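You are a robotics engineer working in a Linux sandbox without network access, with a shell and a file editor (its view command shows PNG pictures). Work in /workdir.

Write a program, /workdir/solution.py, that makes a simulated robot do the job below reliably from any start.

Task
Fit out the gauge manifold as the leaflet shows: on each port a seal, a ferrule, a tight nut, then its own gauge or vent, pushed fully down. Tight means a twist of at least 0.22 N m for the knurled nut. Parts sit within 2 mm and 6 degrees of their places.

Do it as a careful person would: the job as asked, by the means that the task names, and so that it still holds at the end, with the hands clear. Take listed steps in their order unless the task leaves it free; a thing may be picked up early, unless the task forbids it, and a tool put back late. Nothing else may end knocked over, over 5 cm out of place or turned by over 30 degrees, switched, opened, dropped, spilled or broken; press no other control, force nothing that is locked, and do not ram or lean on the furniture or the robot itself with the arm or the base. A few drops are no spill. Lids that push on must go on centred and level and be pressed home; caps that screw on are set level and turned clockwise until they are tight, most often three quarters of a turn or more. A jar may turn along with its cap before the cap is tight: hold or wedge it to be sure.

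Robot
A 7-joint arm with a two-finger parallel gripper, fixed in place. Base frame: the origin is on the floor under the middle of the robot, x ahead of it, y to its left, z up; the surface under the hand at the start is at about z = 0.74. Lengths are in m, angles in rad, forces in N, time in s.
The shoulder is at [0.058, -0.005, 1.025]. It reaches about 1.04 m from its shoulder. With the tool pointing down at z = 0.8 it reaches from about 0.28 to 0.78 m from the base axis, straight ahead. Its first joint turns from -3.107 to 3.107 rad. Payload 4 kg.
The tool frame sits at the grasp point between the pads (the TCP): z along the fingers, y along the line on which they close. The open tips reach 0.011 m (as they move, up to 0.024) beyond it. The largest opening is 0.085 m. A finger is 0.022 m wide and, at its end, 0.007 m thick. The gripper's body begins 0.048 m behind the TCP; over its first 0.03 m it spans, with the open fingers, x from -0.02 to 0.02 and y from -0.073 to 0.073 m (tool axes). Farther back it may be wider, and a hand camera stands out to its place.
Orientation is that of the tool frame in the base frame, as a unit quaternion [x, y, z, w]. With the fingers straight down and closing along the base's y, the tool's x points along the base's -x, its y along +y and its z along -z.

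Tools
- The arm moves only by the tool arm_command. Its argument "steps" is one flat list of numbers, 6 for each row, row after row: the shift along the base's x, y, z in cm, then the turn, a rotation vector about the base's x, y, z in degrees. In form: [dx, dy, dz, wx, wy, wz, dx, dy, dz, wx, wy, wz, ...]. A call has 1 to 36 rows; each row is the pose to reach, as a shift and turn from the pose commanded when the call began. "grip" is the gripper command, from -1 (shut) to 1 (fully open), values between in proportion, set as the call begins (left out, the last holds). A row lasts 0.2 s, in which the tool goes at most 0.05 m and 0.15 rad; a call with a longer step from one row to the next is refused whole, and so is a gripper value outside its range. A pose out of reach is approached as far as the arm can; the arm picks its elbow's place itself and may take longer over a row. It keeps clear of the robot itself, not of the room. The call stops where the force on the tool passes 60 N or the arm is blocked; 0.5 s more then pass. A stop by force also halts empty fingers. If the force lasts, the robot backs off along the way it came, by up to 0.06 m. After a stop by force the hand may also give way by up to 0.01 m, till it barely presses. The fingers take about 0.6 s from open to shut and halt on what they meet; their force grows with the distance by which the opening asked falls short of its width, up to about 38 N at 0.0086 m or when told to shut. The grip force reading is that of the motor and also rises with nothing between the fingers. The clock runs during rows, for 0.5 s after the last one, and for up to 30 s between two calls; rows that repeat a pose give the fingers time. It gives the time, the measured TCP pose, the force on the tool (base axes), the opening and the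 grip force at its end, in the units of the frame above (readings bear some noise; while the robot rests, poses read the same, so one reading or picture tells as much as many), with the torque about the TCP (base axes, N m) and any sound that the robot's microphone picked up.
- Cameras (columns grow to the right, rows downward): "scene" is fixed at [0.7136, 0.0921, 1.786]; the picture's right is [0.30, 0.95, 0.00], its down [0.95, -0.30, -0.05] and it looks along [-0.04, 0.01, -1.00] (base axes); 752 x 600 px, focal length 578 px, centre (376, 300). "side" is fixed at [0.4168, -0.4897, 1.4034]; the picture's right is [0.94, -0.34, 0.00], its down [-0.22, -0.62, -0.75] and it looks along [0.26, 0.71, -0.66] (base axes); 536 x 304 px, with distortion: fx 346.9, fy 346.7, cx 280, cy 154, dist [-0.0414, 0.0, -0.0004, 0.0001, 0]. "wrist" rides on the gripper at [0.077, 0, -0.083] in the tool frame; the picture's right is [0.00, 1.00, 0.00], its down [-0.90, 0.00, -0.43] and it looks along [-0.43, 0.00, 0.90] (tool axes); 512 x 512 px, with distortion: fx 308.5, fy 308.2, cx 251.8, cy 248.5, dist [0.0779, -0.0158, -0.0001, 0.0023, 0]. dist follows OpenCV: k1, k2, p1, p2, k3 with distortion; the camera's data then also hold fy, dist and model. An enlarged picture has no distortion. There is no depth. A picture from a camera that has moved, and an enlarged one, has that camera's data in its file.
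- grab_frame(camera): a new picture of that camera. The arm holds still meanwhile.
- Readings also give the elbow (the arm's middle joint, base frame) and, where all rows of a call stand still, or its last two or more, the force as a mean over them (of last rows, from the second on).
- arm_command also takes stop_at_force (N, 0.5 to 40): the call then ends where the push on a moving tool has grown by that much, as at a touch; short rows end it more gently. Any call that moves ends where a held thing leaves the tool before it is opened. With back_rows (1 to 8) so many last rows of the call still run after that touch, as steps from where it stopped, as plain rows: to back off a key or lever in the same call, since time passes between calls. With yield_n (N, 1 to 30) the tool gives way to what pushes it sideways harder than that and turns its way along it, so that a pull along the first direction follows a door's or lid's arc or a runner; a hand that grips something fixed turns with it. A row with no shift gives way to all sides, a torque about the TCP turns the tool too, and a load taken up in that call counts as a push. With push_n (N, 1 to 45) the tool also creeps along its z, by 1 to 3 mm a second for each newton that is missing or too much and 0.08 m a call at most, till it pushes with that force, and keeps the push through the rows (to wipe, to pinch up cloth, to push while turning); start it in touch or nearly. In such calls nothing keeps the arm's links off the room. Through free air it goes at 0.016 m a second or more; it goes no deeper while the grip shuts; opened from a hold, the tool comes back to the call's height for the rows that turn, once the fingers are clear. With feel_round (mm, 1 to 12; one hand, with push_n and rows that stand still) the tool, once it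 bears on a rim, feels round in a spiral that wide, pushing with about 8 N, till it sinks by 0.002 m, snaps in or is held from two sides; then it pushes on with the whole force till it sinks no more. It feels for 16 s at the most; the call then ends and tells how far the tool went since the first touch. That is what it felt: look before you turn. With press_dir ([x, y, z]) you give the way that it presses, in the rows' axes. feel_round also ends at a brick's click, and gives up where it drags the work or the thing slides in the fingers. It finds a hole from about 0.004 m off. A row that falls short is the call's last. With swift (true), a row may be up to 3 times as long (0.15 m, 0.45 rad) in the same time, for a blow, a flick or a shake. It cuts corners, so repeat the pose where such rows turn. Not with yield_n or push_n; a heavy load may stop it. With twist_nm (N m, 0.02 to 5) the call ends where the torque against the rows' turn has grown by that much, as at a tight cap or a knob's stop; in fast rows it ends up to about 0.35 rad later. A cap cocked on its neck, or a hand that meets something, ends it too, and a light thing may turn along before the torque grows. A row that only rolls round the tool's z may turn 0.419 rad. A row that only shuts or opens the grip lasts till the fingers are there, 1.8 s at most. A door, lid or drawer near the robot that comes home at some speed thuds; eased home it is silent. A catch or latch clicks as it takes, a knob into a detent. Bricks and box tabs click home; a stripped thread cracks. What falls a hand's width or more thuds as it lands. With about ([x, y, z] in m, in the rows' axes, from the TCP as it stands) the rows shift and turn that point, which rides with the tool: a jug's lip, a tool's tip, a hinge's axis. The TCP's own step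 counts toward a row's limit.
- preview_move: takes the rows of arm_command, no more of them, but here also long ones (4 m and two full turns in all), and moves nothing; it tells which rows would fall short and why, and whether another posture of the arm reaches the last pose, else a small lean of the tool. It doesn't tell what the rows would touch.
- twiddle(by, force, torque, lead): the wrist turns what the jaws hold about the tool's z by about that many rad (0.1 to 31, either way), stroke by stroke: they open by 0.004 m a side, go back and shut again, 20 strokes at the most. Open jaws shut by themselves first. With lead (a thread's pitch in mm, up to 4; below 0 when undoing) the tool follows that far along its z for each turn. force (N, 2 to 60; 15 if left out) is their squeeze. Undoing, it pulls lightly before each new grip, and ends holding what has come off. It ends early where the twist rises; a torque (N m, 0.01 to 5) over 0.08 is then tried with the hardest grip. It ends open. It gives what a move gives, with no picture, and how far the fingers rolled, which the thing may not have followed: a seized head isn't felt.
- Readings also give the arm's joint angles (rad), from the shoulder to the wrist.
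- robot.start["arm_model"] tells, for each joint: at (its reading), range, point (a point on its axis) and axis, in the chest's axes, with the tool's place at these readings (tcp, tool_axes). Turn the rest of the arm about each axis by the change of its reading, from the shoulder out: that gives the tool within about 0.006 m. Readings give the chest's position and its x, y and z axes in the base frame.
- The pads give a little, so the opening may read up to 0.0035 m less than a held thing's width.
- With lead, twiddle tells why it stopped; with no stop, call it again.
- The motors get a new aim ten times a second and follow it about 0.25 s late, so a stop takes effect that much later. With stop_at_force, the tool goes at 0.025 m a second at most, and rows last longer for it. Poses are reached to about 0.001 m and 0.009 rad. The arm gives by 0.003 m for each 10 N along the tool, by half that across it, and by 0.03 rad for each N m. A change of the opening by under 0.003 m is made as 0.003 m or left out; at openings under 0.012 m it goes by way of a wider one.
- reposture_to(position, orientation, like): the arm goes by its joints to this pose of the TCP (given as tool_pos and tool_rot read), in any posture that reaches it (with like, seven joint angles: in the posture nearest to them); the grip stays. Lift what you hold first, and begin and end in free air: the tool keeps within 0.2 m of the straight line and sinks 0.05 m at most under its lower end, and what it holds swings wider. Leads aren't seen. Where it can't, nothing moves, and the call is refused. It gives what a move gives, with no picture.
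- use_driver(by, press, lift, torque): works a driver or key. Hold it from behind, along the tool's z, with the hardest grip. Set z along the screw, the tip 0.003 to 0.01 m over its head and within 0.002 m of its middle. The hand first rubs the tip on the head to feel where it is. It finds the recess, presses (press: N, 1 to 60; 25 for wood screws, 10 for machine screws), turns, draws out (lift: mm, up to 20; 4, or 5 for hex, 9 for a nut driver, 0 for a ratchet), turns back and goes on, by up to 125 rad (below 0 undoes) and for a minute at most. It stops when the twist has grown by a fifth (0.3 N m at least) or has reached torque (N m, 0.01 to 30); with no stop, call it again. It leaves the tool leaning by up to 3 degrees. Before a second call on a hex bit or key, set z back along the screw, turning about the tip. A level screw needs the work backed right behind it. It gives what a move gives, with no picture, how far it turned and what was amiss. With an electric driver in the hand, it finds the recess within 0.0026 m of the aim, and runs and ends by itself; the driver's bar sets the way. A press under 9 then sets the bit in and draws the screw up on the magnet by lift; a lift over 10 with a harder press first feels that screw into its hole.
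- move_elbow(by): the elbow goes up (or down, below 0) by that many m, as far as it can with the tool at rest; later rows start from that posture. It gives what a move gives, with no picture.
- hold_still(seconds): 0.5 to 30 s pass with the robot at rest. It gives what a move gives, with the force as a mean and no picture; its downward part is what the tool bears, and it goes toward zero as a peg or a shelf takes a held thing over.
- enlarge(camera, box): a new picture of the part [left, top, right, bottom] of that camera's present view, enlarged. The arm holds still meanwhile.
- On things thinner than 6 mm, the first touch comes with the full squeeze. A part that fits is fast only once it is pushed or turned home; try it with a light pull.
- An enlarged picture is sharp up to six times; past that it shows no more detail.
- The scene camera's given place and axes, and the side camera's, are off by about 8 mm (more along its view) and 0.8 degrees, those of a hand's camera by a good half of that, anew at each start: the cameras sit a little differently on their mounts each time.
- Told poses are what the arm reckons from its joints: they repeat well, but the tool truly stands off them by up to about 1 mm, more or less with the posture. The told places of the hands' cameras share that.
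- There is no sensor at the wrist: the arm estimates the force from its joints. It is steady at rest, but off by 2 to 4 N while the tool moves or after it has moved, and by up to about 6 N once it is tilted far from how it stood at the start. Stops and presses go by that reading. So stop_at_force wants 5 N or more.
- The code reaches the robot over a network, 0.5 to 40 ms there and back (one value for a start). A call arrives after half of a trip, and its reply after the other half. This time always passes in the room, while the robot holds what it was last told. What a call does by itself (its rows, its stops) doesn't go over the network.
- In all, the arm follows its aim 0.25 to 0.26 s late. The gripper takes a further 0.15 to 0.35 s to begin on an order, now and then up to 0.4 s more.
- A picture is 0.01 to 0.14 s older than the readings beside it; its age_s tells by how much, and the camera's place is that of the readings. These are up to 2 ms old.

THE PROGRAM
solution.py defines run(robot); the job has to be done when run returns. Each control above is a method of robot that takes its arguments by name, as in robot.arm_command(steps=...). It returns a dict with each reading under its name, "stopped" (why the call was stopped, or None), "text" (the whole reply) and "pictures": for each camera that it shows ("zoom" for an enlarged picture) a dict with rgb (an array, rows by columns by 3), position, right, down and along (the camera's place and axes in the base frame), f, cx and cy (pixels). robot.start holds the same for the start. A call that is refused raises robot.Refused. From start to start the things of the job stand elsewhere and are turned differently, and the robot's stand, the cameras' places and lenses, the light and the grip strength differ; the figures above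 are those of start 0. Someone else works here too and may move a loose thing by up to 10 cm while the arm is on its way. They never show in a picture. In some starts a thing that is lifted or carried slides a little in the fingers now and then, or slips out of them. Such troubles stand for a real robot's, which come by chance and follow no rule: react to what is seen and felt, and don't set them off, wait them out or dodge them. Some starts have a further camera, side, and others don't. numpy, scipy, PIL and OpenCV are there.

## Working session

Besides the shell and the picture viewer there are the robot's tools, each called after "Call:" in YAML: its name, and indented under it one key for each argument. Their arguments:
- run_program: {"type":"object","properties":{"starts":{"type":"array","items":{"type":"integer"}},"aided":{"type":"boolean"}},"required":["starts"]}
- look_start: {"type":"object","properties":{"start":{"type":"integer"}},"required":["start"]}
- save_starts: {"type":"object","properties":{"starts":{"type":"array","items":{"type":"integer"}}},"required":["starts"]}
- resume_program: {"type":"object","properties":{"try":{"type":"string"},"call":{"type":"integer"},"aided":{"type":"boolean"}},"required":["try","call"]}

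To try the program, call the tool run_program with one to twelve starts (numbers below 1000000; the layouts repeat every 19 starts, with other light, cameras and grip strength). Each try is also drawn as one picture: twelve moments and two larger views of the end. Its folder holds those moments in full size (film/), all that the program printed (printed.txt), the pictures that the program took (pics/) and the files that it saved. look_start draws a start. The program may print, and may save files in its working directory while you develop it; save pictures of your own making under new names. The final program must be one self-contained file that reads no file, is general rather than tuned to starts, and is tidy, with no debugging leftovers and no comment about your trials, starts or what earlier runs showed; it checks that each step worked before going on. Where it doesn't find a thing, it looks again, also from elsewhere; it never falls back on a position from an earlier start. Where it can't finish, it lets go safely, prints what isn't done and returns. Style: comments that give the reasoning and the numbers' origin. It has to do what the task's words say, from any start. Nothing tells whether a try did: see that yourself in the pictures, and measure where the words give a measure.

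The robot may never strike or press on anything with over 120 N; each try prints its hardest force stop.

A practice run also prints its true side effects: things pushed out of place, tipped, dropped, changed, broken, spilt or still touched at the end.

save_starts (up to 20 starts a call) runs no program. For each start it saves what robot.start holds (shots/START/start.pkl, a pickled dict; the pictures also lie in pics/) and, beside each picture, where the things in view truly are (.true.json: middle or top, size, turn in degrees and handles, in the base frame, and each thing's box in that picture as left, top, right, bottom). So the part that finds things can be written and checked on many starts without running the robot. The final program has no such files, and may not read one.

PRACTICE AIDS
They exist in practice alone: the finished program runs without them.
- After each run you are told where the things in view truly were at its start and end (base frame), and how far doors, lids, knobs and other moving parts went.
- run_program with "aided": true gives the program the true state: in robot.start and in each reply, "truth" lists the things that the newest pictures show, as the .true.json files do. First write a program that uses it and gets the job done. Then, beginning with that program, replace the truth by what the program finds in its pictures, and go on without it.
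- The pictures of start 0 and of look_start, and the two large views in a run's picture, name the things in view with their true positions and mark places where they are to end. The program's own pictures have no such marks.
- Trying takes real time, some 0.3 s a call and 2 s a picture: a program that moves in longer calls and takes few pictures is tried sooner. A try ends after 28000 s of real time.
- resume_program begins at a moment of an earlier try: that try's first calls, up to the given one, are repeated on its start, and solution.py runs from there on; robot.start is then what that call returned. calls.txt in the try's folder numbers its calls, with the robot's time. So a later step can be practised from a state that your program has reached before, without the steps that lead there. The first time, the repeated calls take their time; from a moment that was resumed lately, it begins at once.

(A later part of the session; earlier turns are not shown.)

View /workdir/v/a.png

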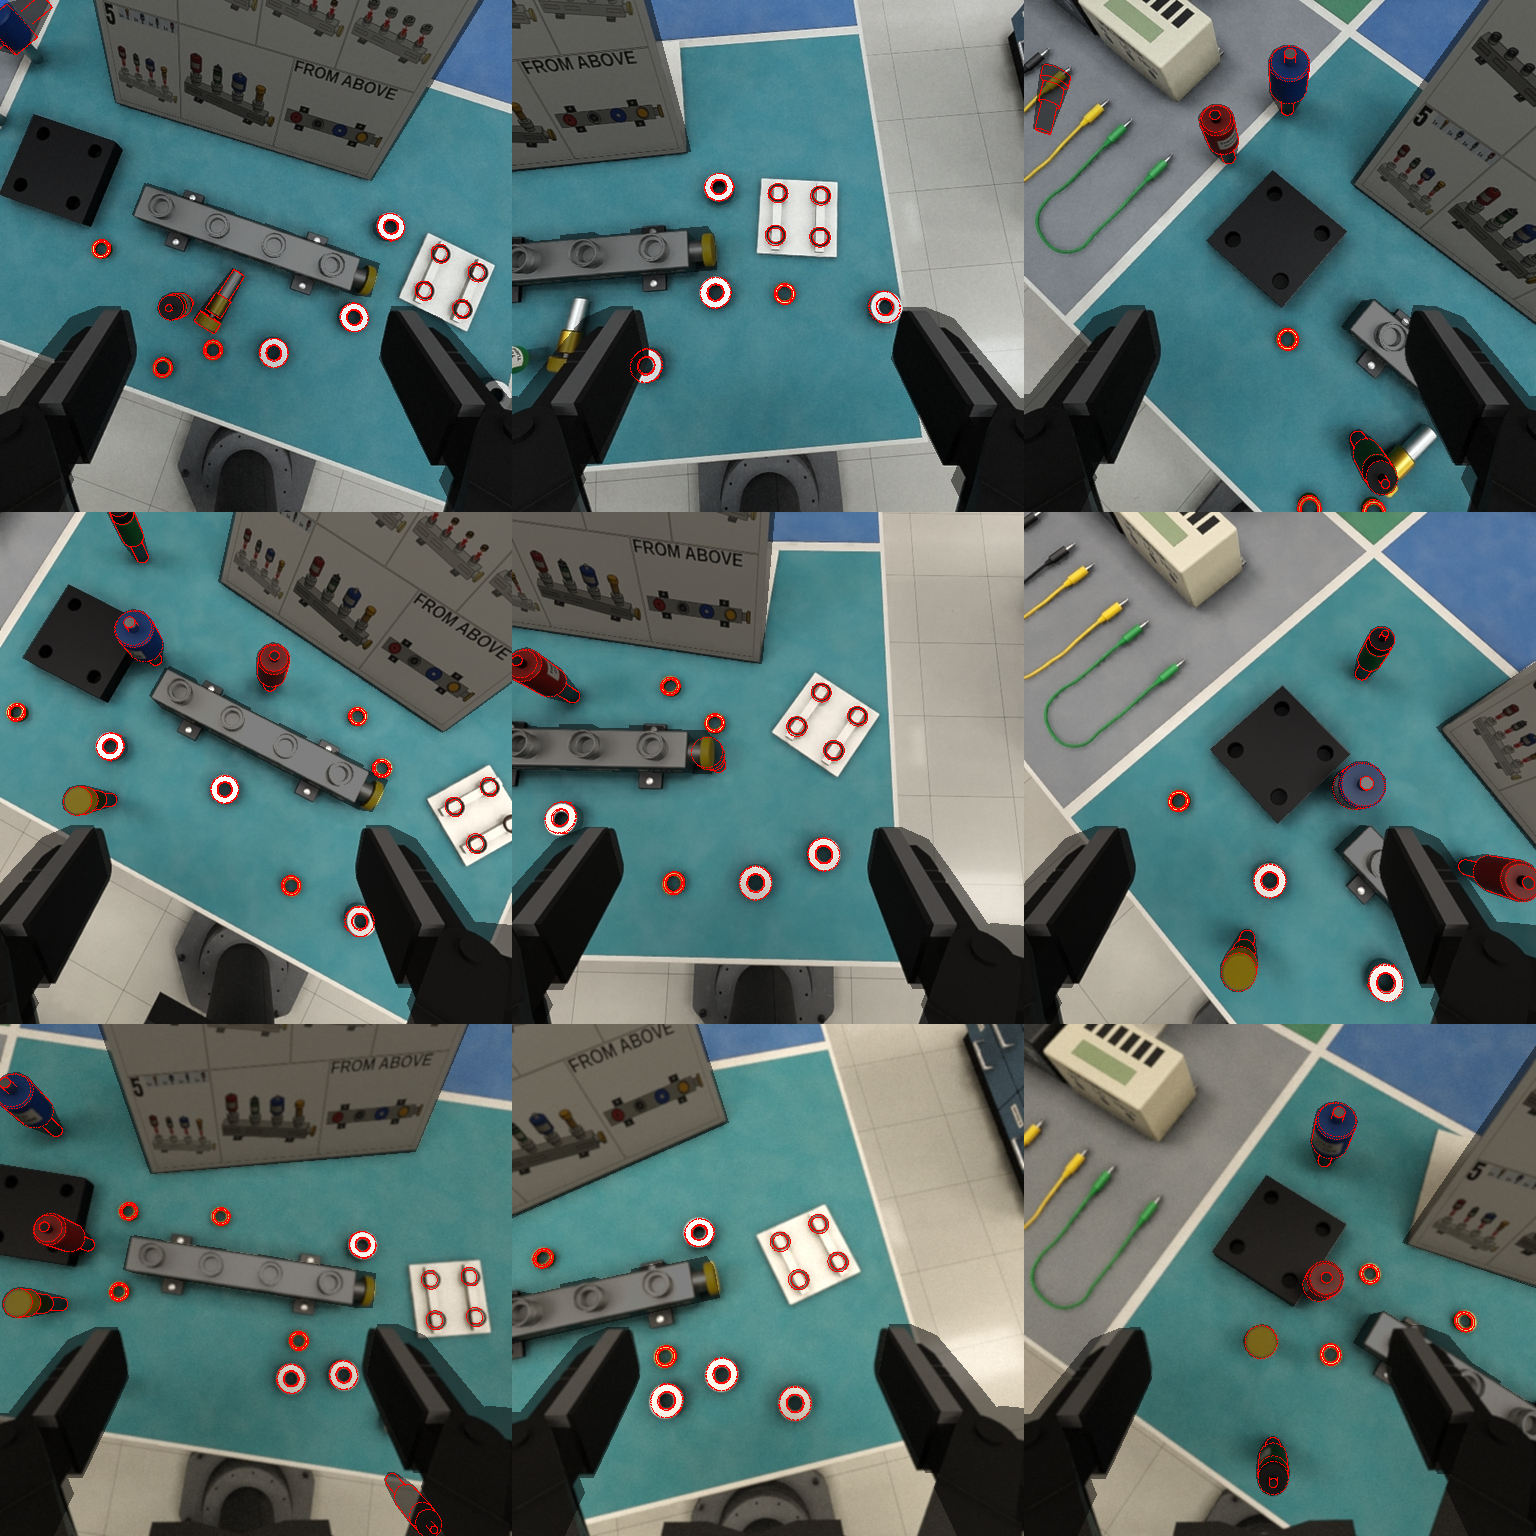

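```bash
cd /workdir; ls; ls dev dev/src; wc -l dev/src/*; cat dev/build.sh; cat dev/src/a_head.py
```

```text
dev
pics
runs
shots
solution.py
start0
v
dev:
ba0.py
base0.py
base1.py
build.sh
cal.pkl
cat.py
e1.py
e2.py
e3.py
e4.py
fixed.pkl
hand.py
lib.py
mont.py
prof.py
q.py
src
t1.py
t2.py
t3.py
t4.py
vis0.py

dev/src:
a_head.py
b_vision.py
c_world.py
d_arm.py
rec.py
x1.py
  200 dev/src/a_head.py
  312 dev/src/b_vision.py
  161 dev/src/c_world.py
  175 dev/src/d_arm.py
   28 dev/src/rec.py
   16 dev/src/x1.py
  892 total
#!/bin/bash
cd /workdir/dev/src; cat $(for n in "$@"; do echo $n.py; done) > ../../solution.py
"""Fits out the gauge manifold: a seal, a ferrule, a tight nut and a gauge on each of four ports.

The steps follow the leaflet: all seals, all ferrules, all nuts, then the gauges. The hand camera
is first calibrated on the ports, which are bolted down. From then on each wide picture updates a
list of the loose things, and each grasp is chosen against that list for reach and clearance. A
part is measured on the table, again in the fingers, and last in its place.

Lengths are in m and angles in rad; the tables of shapes are in mm.
"""
import itertools
from dataclasses import dataclass
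from functools import cached_property

import cv2
import numpy as np
from scipy.optimize import least_squares
from scipy.spatial.transform import Rotation

MM = 0.001
DEG = np.pi / 180
EAST, NORTH, UP = np.eye(3)


class Trouble(Exception):
    """A step did not work; the caller looks again and tries anew."""


# ---------------------------------------------------------------------------------- geometry

def unit(v):
    return v / np.linalg.norm(v, axis=-1, keepdims=True)


def wrap(angle):
    return (angle + np.pi) % (2 * np.pi) - np.pi


def heading(v):
    return np.arctan2(v[..., 1], v[..., 0])


def gap(a, b):
    """Distance as seen from above."""
    return np.linalg.norm((a - b)[..., :2], axis=-1)


def turn(rotvec):
    return Rotation.from_rotvec(rotvec).as_matrix()


def lattice(*axes):
    """All combinations of the given values, one to a row."""
    return np.stack(np.meshgrid(*axes, indexing="ij"), -1).reshape(-1, len(axes)).astype(float)


def circle(radius, z=0.0, n=48):
    a = np.arange(n) * 2 * np.pi / n
    return np.stack([radius * np.cos(a), radius * np.sin(a), np.full(n, z)], 1)


@dataclass
class Pose:
    """A frame: its origin, and its axes as the columns of R."""
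    p: np.ndarray
    R: np.ndarray

    @staticmethod
    def level(p, yaw=0.0):
        return Pose(np.array(p, float), turn(UP * yaw))

    @property
    def axis(self):
        return self.R[:, 2]

    @property
    def yaw(self):
        return heading(self.R[:, 0])

    def __call__(self, local):
        return np.asarray(local) @ self.R.T + self.p

    def __mul__(self, inner):
        return Pose(self(inner.p), self.R @ inner.R)

    def local(self, points):
        return (np.asarray(points) - self.p) @ self.R

    def inverse(self):
        return Pose(self.local(np.zeros(3)), self.R.T)

    def shifted(self, by):
        return Pose(self.p + by, self.R)

    def turned(self, rotvec, pivot):
        R = turn(rotvec)
        return Pose(R @ (self.p - pivot) + pivot, R @ self.R)


# ------------------------------------------------------------------------------------ shapes
# All sizes were measured in enlarged pictures of the calibrated hand camera.

MAT, WHITE, DARK, YELLOW, RED, BLUE, GREEN, OTHER, STEEL, BRASS = range(10)
SHINE = {STEEL: WHITE, BRASS: YELLOW}   # bare metal has a colour only where it mirrors the ceiling


class Shape:
    """A turned part. Its outline runs up the outside and, for a ring, down the inside, as
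    (radius, height over the foot) and, for a gauge, the finish of the stretch that follows."""

    def __init__(self, name, outline, creases, grip_at=0.0):
        self.name = name
        self.outline = np.array([row[:2] for row in outline]) * MM
        self.finishes = [row[-1] for row in outline]
        self.creases = np.array(creases) * MM   # the circles that show as edges
        self.radius, self.height = self.outline.max(0)
        self.grip_at = grip_at * MM             # the height at which the pads bear
        # The section on a 0.25 mm raster, shrunk so that no surface hides itself.
        section = np.zeros((480, 128), np.uint8)
        cv2.fillPoly(section, [np.round(self.outline / (0.25 * MM) + [0, 8]).astype(np.int32)], 1)
        self.section = cv2.erode(section, np.ones((3, 3), np.uint8))

    def hides(self, points, eye):
        """Which points, given in the part's frame, it hides from an eye in that frame."""
        walk = points[:, None] + unit(eye - points)[:, None] * np.geomspace(MM, 0.11, 40)[:, None]
        r = np.clip(np.hypot(walk[..., 0], walk[..., 1]) / (0.25 * MM) + 0.5, 0, 127).astype(int)
        z = np.clip(walk[..., 2] / (0.25 * MM) + 8.5, 0, 479).astype(int)
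        return self.section[z, r].any(1)

    def stretches(self):
        return zip(self.outline, self.outline[1:], self.finishes)

    def edges(self, eye):
        """Points on the visible creases and long flanks, and the way the edge runs at each."""
        points = [circle(r, z, 72) for r, z in self.creases]
        ways = [np.cross(UP, ring) for ring in points]
        for (r0, z0), (r1, z1), _ in self.stretches():
            if r0 == r1 and z1 - z0 > 10 * MM and np.hypot(*eye[:2]) > 1.3 * r0:
                spread = np.arccos(r0 / np.hypot(*eye[:2]))
                for a in heading(eye) + np.array([-spread, spread]):
                    points.append(lattice([r0 * np.cos(a)], [r0 * np.sin(a)], np.arange(z0, z1, MM)))
                    ways.append(np.tile(UP, (len(points[-1]), 1)))
        points, ways = np.vstack(points), unit(np.vstack(ways))
        seen = ~self.hides(points, eye)
        return points[seen], ways[seen]


SEAL = Shape("seal", [(10, 2), (10.6, 0.6), (13.4, 0.6), (14, 2), (13.4, 3.4), (10.6, 3.4)],
             creases=[(14, 2), (10, 2)], grip_at=2)
FERRULE = Shape("ferrule", [(14, 0), (14, 9), (13, 10), (10.7, 10), (9.8, 9), (9.8, 0)],
                creases=[(14, 9), (13, 10), (10.7, 10), (9.8, 9)], grip_at=7)
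NUT = Shape("nut", [(20.5, 0), (20.5, 17), (19.7, 18), (11.3, 18), (10, 17), (10, 14), (17, 14), (17, 0)],
            creases=[(20.5, 17), (19.7, 18), (11.3, 18), (10, 17)], grip_at=9)
PORT = Shape("port", [(15, 0), (15, 9), (16.8, 11), (16.8, 19.3), (16.2, 20), (15, 20), (14.2, 19.3),
                      (14.2, 12.8), (10.6, 12.8), (9.9, 12), (9.9, 0)],
             creases=[(16.8, 19.3), (16.2, 20), (15, 20), (14.2, 19.3), (10.6, 12.8)])

STEM = [(0, 0, OTHER), (9.5, 0, STEEL), (9.5, 42, OTHER)]
VENT = Shape("vent fitting",
             STEM + [(13, 42, BRASS), (13, 70, BRASS), (4.5, 70, OTHER), (4.5, 76, YELLOW),
                     (17.3, 76, YELLOW), (17.3, 92, YELLOW), (0, 92, YELLOW)],
             creases=[(9.5, 0), (13, 42), (13, 70), (17.3, 76), (17.3, 92)], grip_at=84)
COLD_CATHODE = Shape("cold cathode gauge",
                     STEM + [(17, 42, STEEL), (17, 50, BLUE), (25, 50, BLUE), (25, 94, BLUE),
                             (23, 96, BLUE), (7, 96, STEEL), (7, 110, STEEL), (0, 110, STEEL)],
                     creases=[(9.5, 0), (25, 50), (25, 94), (23, 96), (7, 110)], grip_at=78)
THERMOCOUPLE = Shape("thermocouple gauge",
                     STEM + [(16, 42, GREEN), (16, 82, GREEN), (15, 82, DARK), (15, 94, DARK),
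                             (4, 94, DARK), (4, 105, DARK), (0, 105, DARK)],
                     creases=[(9.5, 0), (16, 42), (16, 82), (15, 94), (4, 105)], grip_at=70)
THERMAL = Shape("thermal gauge",
                STEM + [(13, 42, STEEL), (13, 50, RED), (20, 50, RED), (20, 97, RED), (17, 100, RED),
                        (6, 100, DARK), (6, 108, DARK), (0, 108, DARK)],
                creases=[(9.5, 0), (20, 50), (20, 97), (17, 100), (6, 108)], grip_at=80)

RINGS = (SEAL, FERRULE, NUT)
# In the leaflet's order from the yellow end cap: VENT, HIGH VAC, FORELINE, ROUGH.
GAUGES = (VENT, COLD_CATHODE, THERMOCOUPLE, THERMAL)
PAINT = {VENT: YELLOW, COLD_CATHODE: BLUE, THERMOCOUPLE: GREEN, THERMAL: RED}

# The manifold's frame lies on the table under the middle of its bar, x away from the end cap.
PORT_FEET = np.array([[x, 0, 56] for x in (-120, -40, 40, 120)]) * MM
END_CAP = np.array([-176, 0, 50]) * MM
RIDGE_TOP = 15 * MM            # the seals lie on two ridges that run along their board's x
LEAFLET_SLOPE = np.array([0, np.sin(30 * DEG), np.cos(30 * DEG)])   # from its lower edge, x, up


@dataclass(eq=False)
class Thing:
    """A loose part; the origin of its pose is the middle of its foot."""
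    shape: Shape
    pose: Pose

    @property
    def middle(self):
        return self.pose(UP * self.shape.height / 2)

    @property
    def upright(self):
        return self.pose.axis[2] > 0.7
```

```bash
cd /workdir; cat dev/src/b_vision.py
```

```text
# ------------------------------------------------------------------------------------ vision

MAT_RGB = np.array([68, 130, 142])   # the teal mat in plain light; it serves as the grey card


class View:
    """A picture and its camera. `mount` corrects the camera's told place: a shift and a turn in
    its own axes. `gain` carries a colour balance over to a picture that shows little mat."""

    def __init__(self, picture, mount=np.zeros(6), gain=None):
        self.f = picture["f"]
        self.centre = np.array([picture["cx"], picture["cy"]]) - 0.5
        self.rgb = np.ascontiguousarray(picture["rgb"])
        u, _, vt = np.linalg.svd(np.array([picture["right"], picture["down"], picture["along"]]).T)
        self.told = Pose(np.array(picture["position"]), u @ vt)
        self.camera = self.told * Pose(mount[:3], turn(mount[3:]))
        self.unseen = np.zeros(self.rgb.shape[:2], np.uint8)
        self.gain = self.balance() if gain is None else gain
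        self.shares = {}

    def pixels(self, points):
        q = self.camera.local(points)
        return self.centre + self.f * q[..., :2] / np.maximum(q[..., 2:], MM)

    def on_plane(self, pixel, z):
        ray = self.camera.R @ np.append((np.asarray(pixel) - self.centre) / self.f, 1)
        return self.camera.p + ray * (z - self.camera.p[2]) / min(ray[2], -1e-6)

    def sample(self, image, points, beyond=0):
        at = self.pixels(points).astype(np.float32)
        rows = at.reshape(-1, at.shape[-2], 2)
        values = cv2.remap(image, rows, None, cv2.INTER_LINEAR, borderValue=beyond)
        return values.reshape(at.shape[:-1] + image.shape[2:])

    def cover(self, corners):
        """Marks what lies behind the convex body with these corners as unseen."""
        at = np.clip(self.pixels(corners), -2e4, 2e4).astype(np.int32)
        cv2.fillConvexPoly(self.unseen, cv2.convexHull(at), 1)
        self.shares.clear()

    def sees(self, points):
        return self.sample(self.unseen, np.atleast_2d(points), beyond=1) == 0

    def balance(self):
        h, s, v = cv2.split(cv2.cvtColor(self.rgb.astype(np.float32), cv2.COLOR_RGB2HSV))
        mat = (h > 165) & (h < 205) & (s > 0.3) & (v > 60)
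        return MAT_RGB / np.median(self.rgb[mat], 0) if mat.mean() > 0.02 else np.ones(3)

    @cached_property
    def even(self):
        return cv2.GaussianBlur((self.rgb * self.gain).astype(np.float32), (0, 0), 0.6)

    @cached_property
    def colours(self):
        """The colour class of each pixel, by hue (degrees), saturation and brightness."""
        h, s, v = cv2.split(cv2.cvtColor(self.even, cv2.COLOR_RGB2HSV))
        tinted = (s > 0.3) & (s * v > 20)
        return np.select([tinted & ((h < 14) | (h > 340)), tinted & (h > 22) & (h < 68),
                          tinted & (h > 95) & (h < 168), tinted & (h >= 168) & (h < 207),
                          tinted & (h >= 207) & (h < 245), tinted, v > 118],
                         [RED, YELLOW, GREEN, MAT, BLUE, OTHER, WHITE], DARK).astype(np.uint8)

    def share(self, colour, points):
        """How far the picture has this colour at each point, from 0 to 1."""
        if colour not in self.shares:
            mask = (self.colours == colour) & (self.unseen == 0)
            self.shares[colour] = cv2.GaussianBlur(mask.astype(np.float32), (0, 0), 1.0)
        return self.sample(self.shares[colour], points)

    def blobs(self, colour, z, least):
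        """Middles, on the plane at z, of patches of this colour of at least that area (m^2)."""
        mask = ((self.colours == colour) & (self.unseen == 0)).astype(np.uint8)
        _, _, stats, middles = cv2.connectedComponentsWithStats(mask)
        found = []
        for area, middle in zip(stats[1:, cv2.CC_STAT_AREA], middles[1:]):
            at = self.on_plane(middle, z)
            if area > 8 and least < area * (self.camera.local(at)[2] / self.f) ** 2 < 0.005:
                found.append(at)
        return found

    @cached_property
    def slopes(self):
        """Squared slopes (xx, xy, yy) summed over the colours, so that any contrast is an edge."""
        smooth = cv2.GaussianBlur(self.rgb.astype(np.float32), (0, 0), 1.2)
        gy, gx = np.gradient(smooth, axis=(0, 1))
        return np.stack([(gx * gx).sum(2), (gx * gy).sum(2), (gy * gy).sum(2)], 2)


def best_fit(score, points, pose, pivot, ways, finest=1 / 8):
    """Moves `points` of a body at `pose` to where `score` is highest; gives that pose and score.

    `ways` lists (shift, turn about pivot, count): a step and how many of them are tried either
    way. The best of that grid is then polished with ever smaller steps."""
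    steps = np.array([np.append(shift, rotvec) for shift, rotvec, _ in ways])
    arms = (pose(points) - pivot).astype(np.float32)

    def best_of(trials):
        scores = []
        for chunk in np.array_split(trials @ steps, 1 + len(trials) * len(points) // 300000):
            turned = arms @ turn(chunk[:, 3:]).transpose(0, 2, 1)
            scores.append(score(turned + pivot + chunk[:, None, :3]))
        scores = np.concatenate(scores)
        return trials[scores.argmax()], scores.max()

    x, value = best_of(lattice(*[range(-count, count + 1) for _, _, count in ways]))
    around, size = lattice(*[(0, -1, 1)] * len(ways)), 0.5
    for _ in range(40):
        better, value = best_of(x + size * around)
        size /= 2 if np.array_equal(better, x) else 1
        x = better
        if size < finest:
            break
    return pose.turned((x @ steps)[3:], pivot).shifted((x @ steps)[:3]), value


def slide(direction, step, count):
    return direction * step, np.zeros(3), count


def swing(axis, step, count):
    return np.zeros(3), axis * step, count


def fit_colours(views, pattern, pose, pivot, ways):
    """Fits a pattern, a list of (points, colour, weight); the score is a mean over the views."""
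    ends = np.cumsum([len(points) for points, _, _ in pattern])

    def score(trials):
        groups = np.split(trials, ends[:-1], axis=1)
        return sum(weight * view.share(colour, group).mean(1) for view in views
                   for group, (_, colour, weight) in zip(groups, pattern)) / len(views)

    return best_fit(score, np.vstack([points for points, _, _ in pattern]), pose, pivot, ways)


def fit_edges(view, edges, pose, pivot, ways):
    """Fits edges, given as points and directions. An edge scores by the root of the slope across
    it less that along it: strong contrasts don't dominate, and texture counts for nothing."""
    points, directions = edges
    seen = view.sees(pose(points))
    if seen.sum() < 30:
        return pose, 0.0
    points, directions = points[seen], directions[seen]
    tx, ty = unit(view.pixels(pose(points + directions * MM)) - view.pixels(pose(points))).T
    across = np.stack([ty * ty, -2 * tx * ty, tx * tx], 1).astype(np.float32)
    along = np.stack([tx * tx, 2 * tx * ty, ty * ty], 1).astype(np.float32)

    def score(trials):
        slopes = view.sample(view.slopes, trials)
        root = [np.sqrt(np.sqrt(np.abs(np.einsum("knc,nc->kn", slopes, w)))) for w in (across, along)]
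        return (root[0] - root[1]).mean(1)

    return best_fit(score, points, pose, pivot, ways, finest=1 / 32)


def fit_shape(view, shape, pose, ways, pivot=None):
    """Fits a part's edges; which of them show is settled anew once it is nearly found."""
    pivot = UP * shape.height if pivot is None else pose.local(pivot)
    for these in (ways, [(shift, rotvec, 1) for shift, rotvec, _ in ways]):
        pose, score = fit_edges(view, shape.edges(pose.local(view.camera.p)), pose, pose(pivot), these)
    return pose, score


def frame_points(half_x, half_y, z, step=8):
    """Points round a rectangle; the arguments are in mm."""
    xs, ys = (np.linspace(-h, h, 2 + int(2 * h / step)) for h in (half_x, half_y))
    return np.vstack([lattice(xs, [-half_y, half_y], [z]), lattice([-half_x, half_x], ys, [z])]) * MM


def on_leaflet(points):
    return points[:, :1] * EAST + points[:, 1:2] * LEAFLET_SLOPE + 0.15 * LEAFLET_SLOPE


# Each pattern has its colour just inside the body's rim, and lacks it just outside.
MANIFOLD_LOOK = [(frame_points(151, 19, 56), WHITE, 1), (frame_points(159, 27, 56), WHITE, -1),
                 (lattice([-179, -173], [-10, 0, 10], [52]) * MM, YELLOW, 0.3),
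                 (lattice([-110, -88, 88, 110], [-58, -45, 45, 58], [6]) * MM, DARK, 0.3)]
RACK_LOOK = [(frame_points(61, 61, 30, 12), DARK, 0.5), (frame_points(25, 25, 30, 12), DARK, 0.5),
             (frame_points(69, 69, 30, 12), DARK, -0.6), (frame_points(85, 85, 0, 16), MAT, 0.3)]
BOARD_LOOK = [(frame_points(51, 51, 3, 12), WHITE, 0.6), (frame_points(10, 10, 3), WHITE, 0.4),
              (frame_points(59, 59, 3, 12), WHITE, -0.6), (frame_points(66, 66, 0, 16), MAT, 0.3)]
LEAFLET_LOOK = [(on_leaflet(frame_points(208, 146, 0, 16)), WHITE, 0.5),
                (on_leaflet(frame_points(218, 156, 0, 16)), WHITE, -0.3),
                (on_leaflet(lattice([-260, -240, -225, -216, 216, 225, 240, 260],
                                    [-140, -110, -80, -50], [0]) * MM), WHITE, -0.3),
                (on_leaflet(lattice(np.linspace(-200, 200, 21), [-144, -130], [0]) * MM), WHITE, 0.5),
                (lattice(np.linspace(-200, 200, 21), [-5, -15], [0]) * MM, MAT, 0.4)]


def on_table(step, count, turn_step, turn_count):
    return [slide(EAST, step, count), slide(NORTH, step, count), swing(UP, turn_step, turn_count)]


def find_manifold(view, table):
    """Tries the bar at every heading from each yellow patch that could be its end cap."""
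    fits = [fit_colours([view], MANIFOLD_LOOK, Pose.level(cap - END_CAP), cap,
                        on_table(5 * MM, 1, 3 * DEG, 60))
            for cap in view.blobs(YELLOW, table + END_CAP[2], 100e-6) if 0.25 < gap(cap, 0) < 1.1]
    pose, score = max(fits, key=lambda fit: fit[1], default=(None, 0))
    return pose if score > 0.85 else None


def find_square(views, look, near):
    """The rack or the seals' board, within 0.2 m of `near`."""
    pose, score = fit_colours(views, look, near, near.p, on_table(12 * MM, 17, 15 * DEG, 3))
    return fit_colours(views, look, pose, pose.p, on_table(3 * MM, 2, 3 * DEG, 3))


def find_leaflet(views, near):
    return fit_colours(views, LEAFLET_LOOK, near, near.p, on_table(14 * MM, 12, 4 * DEG, 9))


def ring_contrast(view, shape):
    """An image in which this kind of ring is brighter than its hole and than its surroundings,
    and the difference that counts as full."""
    r, g, b = cv2.split(view.even)
    if shape is FERRULE:
        return (r + g) / 2 - b, 45
    if shape is NUT:
        return np.minimum(r, b), 45
    return -(g + b) / 2, 35


def find_rings(view, shape, foot_z, around, reach, least):
    """Level rings within `reach` of `around`, as (score, foot), the best first. The score is the
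    share of 16 spokes along which the ring stands out, so a partly hidden one still counts."""
    step = 1.25 * MM
    count = int(reach / step) + 24
    ticks = np.arange(-count, count + 1) * step
    plane = lattice(around[0] + ticks, around[1] + ticks, [foot_z + shape.height])
    plane = plane.reshape(len(ticks), len(ticks), 3)
    image, full = ring_contrast(view, shape)
    flat = view.sample(np.where(view.unseen > 0, np.float32("nan"), image), plane, beyond=np.nan)
    inner, outer = shape.outline[:, 0].min(), shape.radius

    def at(offset):
        i, j = 24 + np.round(offset[:2] / step).astype(int)
        return flat[i:i + len(ticks) - 48, j:j + len(ticks) - 48]

    score = 0
    for spoke in circle(1, n=16):
        beside = np.maximum(at(spoke * (inner - 3.5 * MM)), at(spoke * (outer + 3.5 * MM)))
        score = score + np.nan_to_num(np.clip((at(spoke * (inner + outer) / 2) - beside) / full, -0.5, 1.5))
    score = cv2.GaussianBlur(score / 16, (0, 0), 0.7)
    found = []
    while score.max() > least and len(found) < 8:
        i, j = np.unravel_index(score.argmax(), score.shape)
        found.append((score[i, j], plane[i + 24, j + 24] - UP * shape.height))
        cv2.circle(score, (int(j), int(i)), int(1.6 * outer / step), 0, -1)
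    return found


def gauge_look(shape, pose, camera):
    """The colour pattern of a gauge: its faces, and a rim round them that lacks its colours. Small
    faces weigh by the root of their size, as it is they that tell standing from lying."""
    eye, up = pose.local(camera), pose.R[2]
    faces, rim = {}, []
    for (r0, z0), (r1, z1), finish in shape.stretches():
        length = np.hypot(r1 - r0, z1 - z0)
        count = max(1, round(length / (4 * MM)))
        for share in (np.arange(count) + 0.5) / count if finish != OTHER else ():
            r = r0 + share * (r1 - r0)
            ring = circle(r, z0 + share * (z1 - z0), max(5, int(1.5 * r / MM)))
            normal = (unit(ring * [1, 1, 0]) * (z1 - z0) - UP * (r1 - r0)) / length
            sight = unit(eye - ring)
            facing = np.sum(normal * sight, 1)
            shows = (facing > 0.35) & ~shape.hides(ring, eye)
            if finish in SHINE:
                shows &= (2 * facing[:, None] * normal - sight) @ up > 0.4
            else:
                rim += [ring + 3.5 * MM * normal, ring + 7 * MM * normal]
            faces.setdefault(SHINE.get(finish, finish), []).extend(ring[shows])
    faces = {colour: np.array(points) for colour, points in faces.items() if len(points) > 2}
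    rim = np.vstack(rim)
    rim = rim[~shape.hides(rim, eye) & ~shape.hides(rim, 2 * rim - eye)]
    rim = rim[::1 + len(rim) // 120]
    total = sum(np.sqrt(len(points)) for points in faces.values())
    return ([(points[::1 + len(points) // 90], colour, np.sqrt(len(points)) / total) for colour, points in faces.items()]
            + [(rim, colour, -1.0) for colour in {PAINT[shape], max(faces, key=lambda c: len(faces[c]))}])


def resting(shape, middle, table, lying_towards=None):
    """The pose of a gauge whose head is over `middle`: on its stem, or with its head that way."""
    if lying_towards is None:
        return Pose.level([middle[0], middle[1], table])
    # The vent's knob is too short to lie on, so it rests on knob and stem, head 6 degrees up.
    pitch = 84 * DEG if shape is VENT else 90 * DEG
    R = turn(UP * lying_towards) @ turn(NORTH * pitch)
    return Pose(np.append(middle[:2], table + shape.radius) - R[:, 2] * shape.grip_at, R)


def fit_gauge(view, shape, pose, step, count):
    ways = on_table(step, count, 8 * DEG, 1)[:2 if pose.axis[2] > 0.7 else 3]
    look = gauge_look(shape, pose, view.camera.p)
    return fit_colours([view], look, pose, pose(UP * shape.grip_at), ways)


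def find_gauge(view, shape, table, allowed):
    """Tries the gauge standing and lying at each patch of its colour; gives (pose, score)."""
    fits = []
    for colour in (PAINT[shape], DARK) if shape is THERMOCOUPLE else (PAINT[shape],):
        for head in view.blobs(colour, table + shape.grip_at, 150e-6):
            if allowed(head):
                fits.append(fit_gauge(view, shape, resting(shape, head, table), 4 * MM, 5))
    for head in view.blobs(PAINT[shape], table + shape.radius, 300e-6):
        if allowed(head):
            fits += [fit_gauge(view, shape, resting(shape, head, table, towards), 5 * MM, 3)
                     for towards in np.arange(12) * 30 * DEG]
    pose, score = max(fits, key=lambda fit: fit[1], default=(None, 0))
    return fit_gauge(view, shape, pose, 2 * MM, 1) if score > 0.3 else (None, 0)
```

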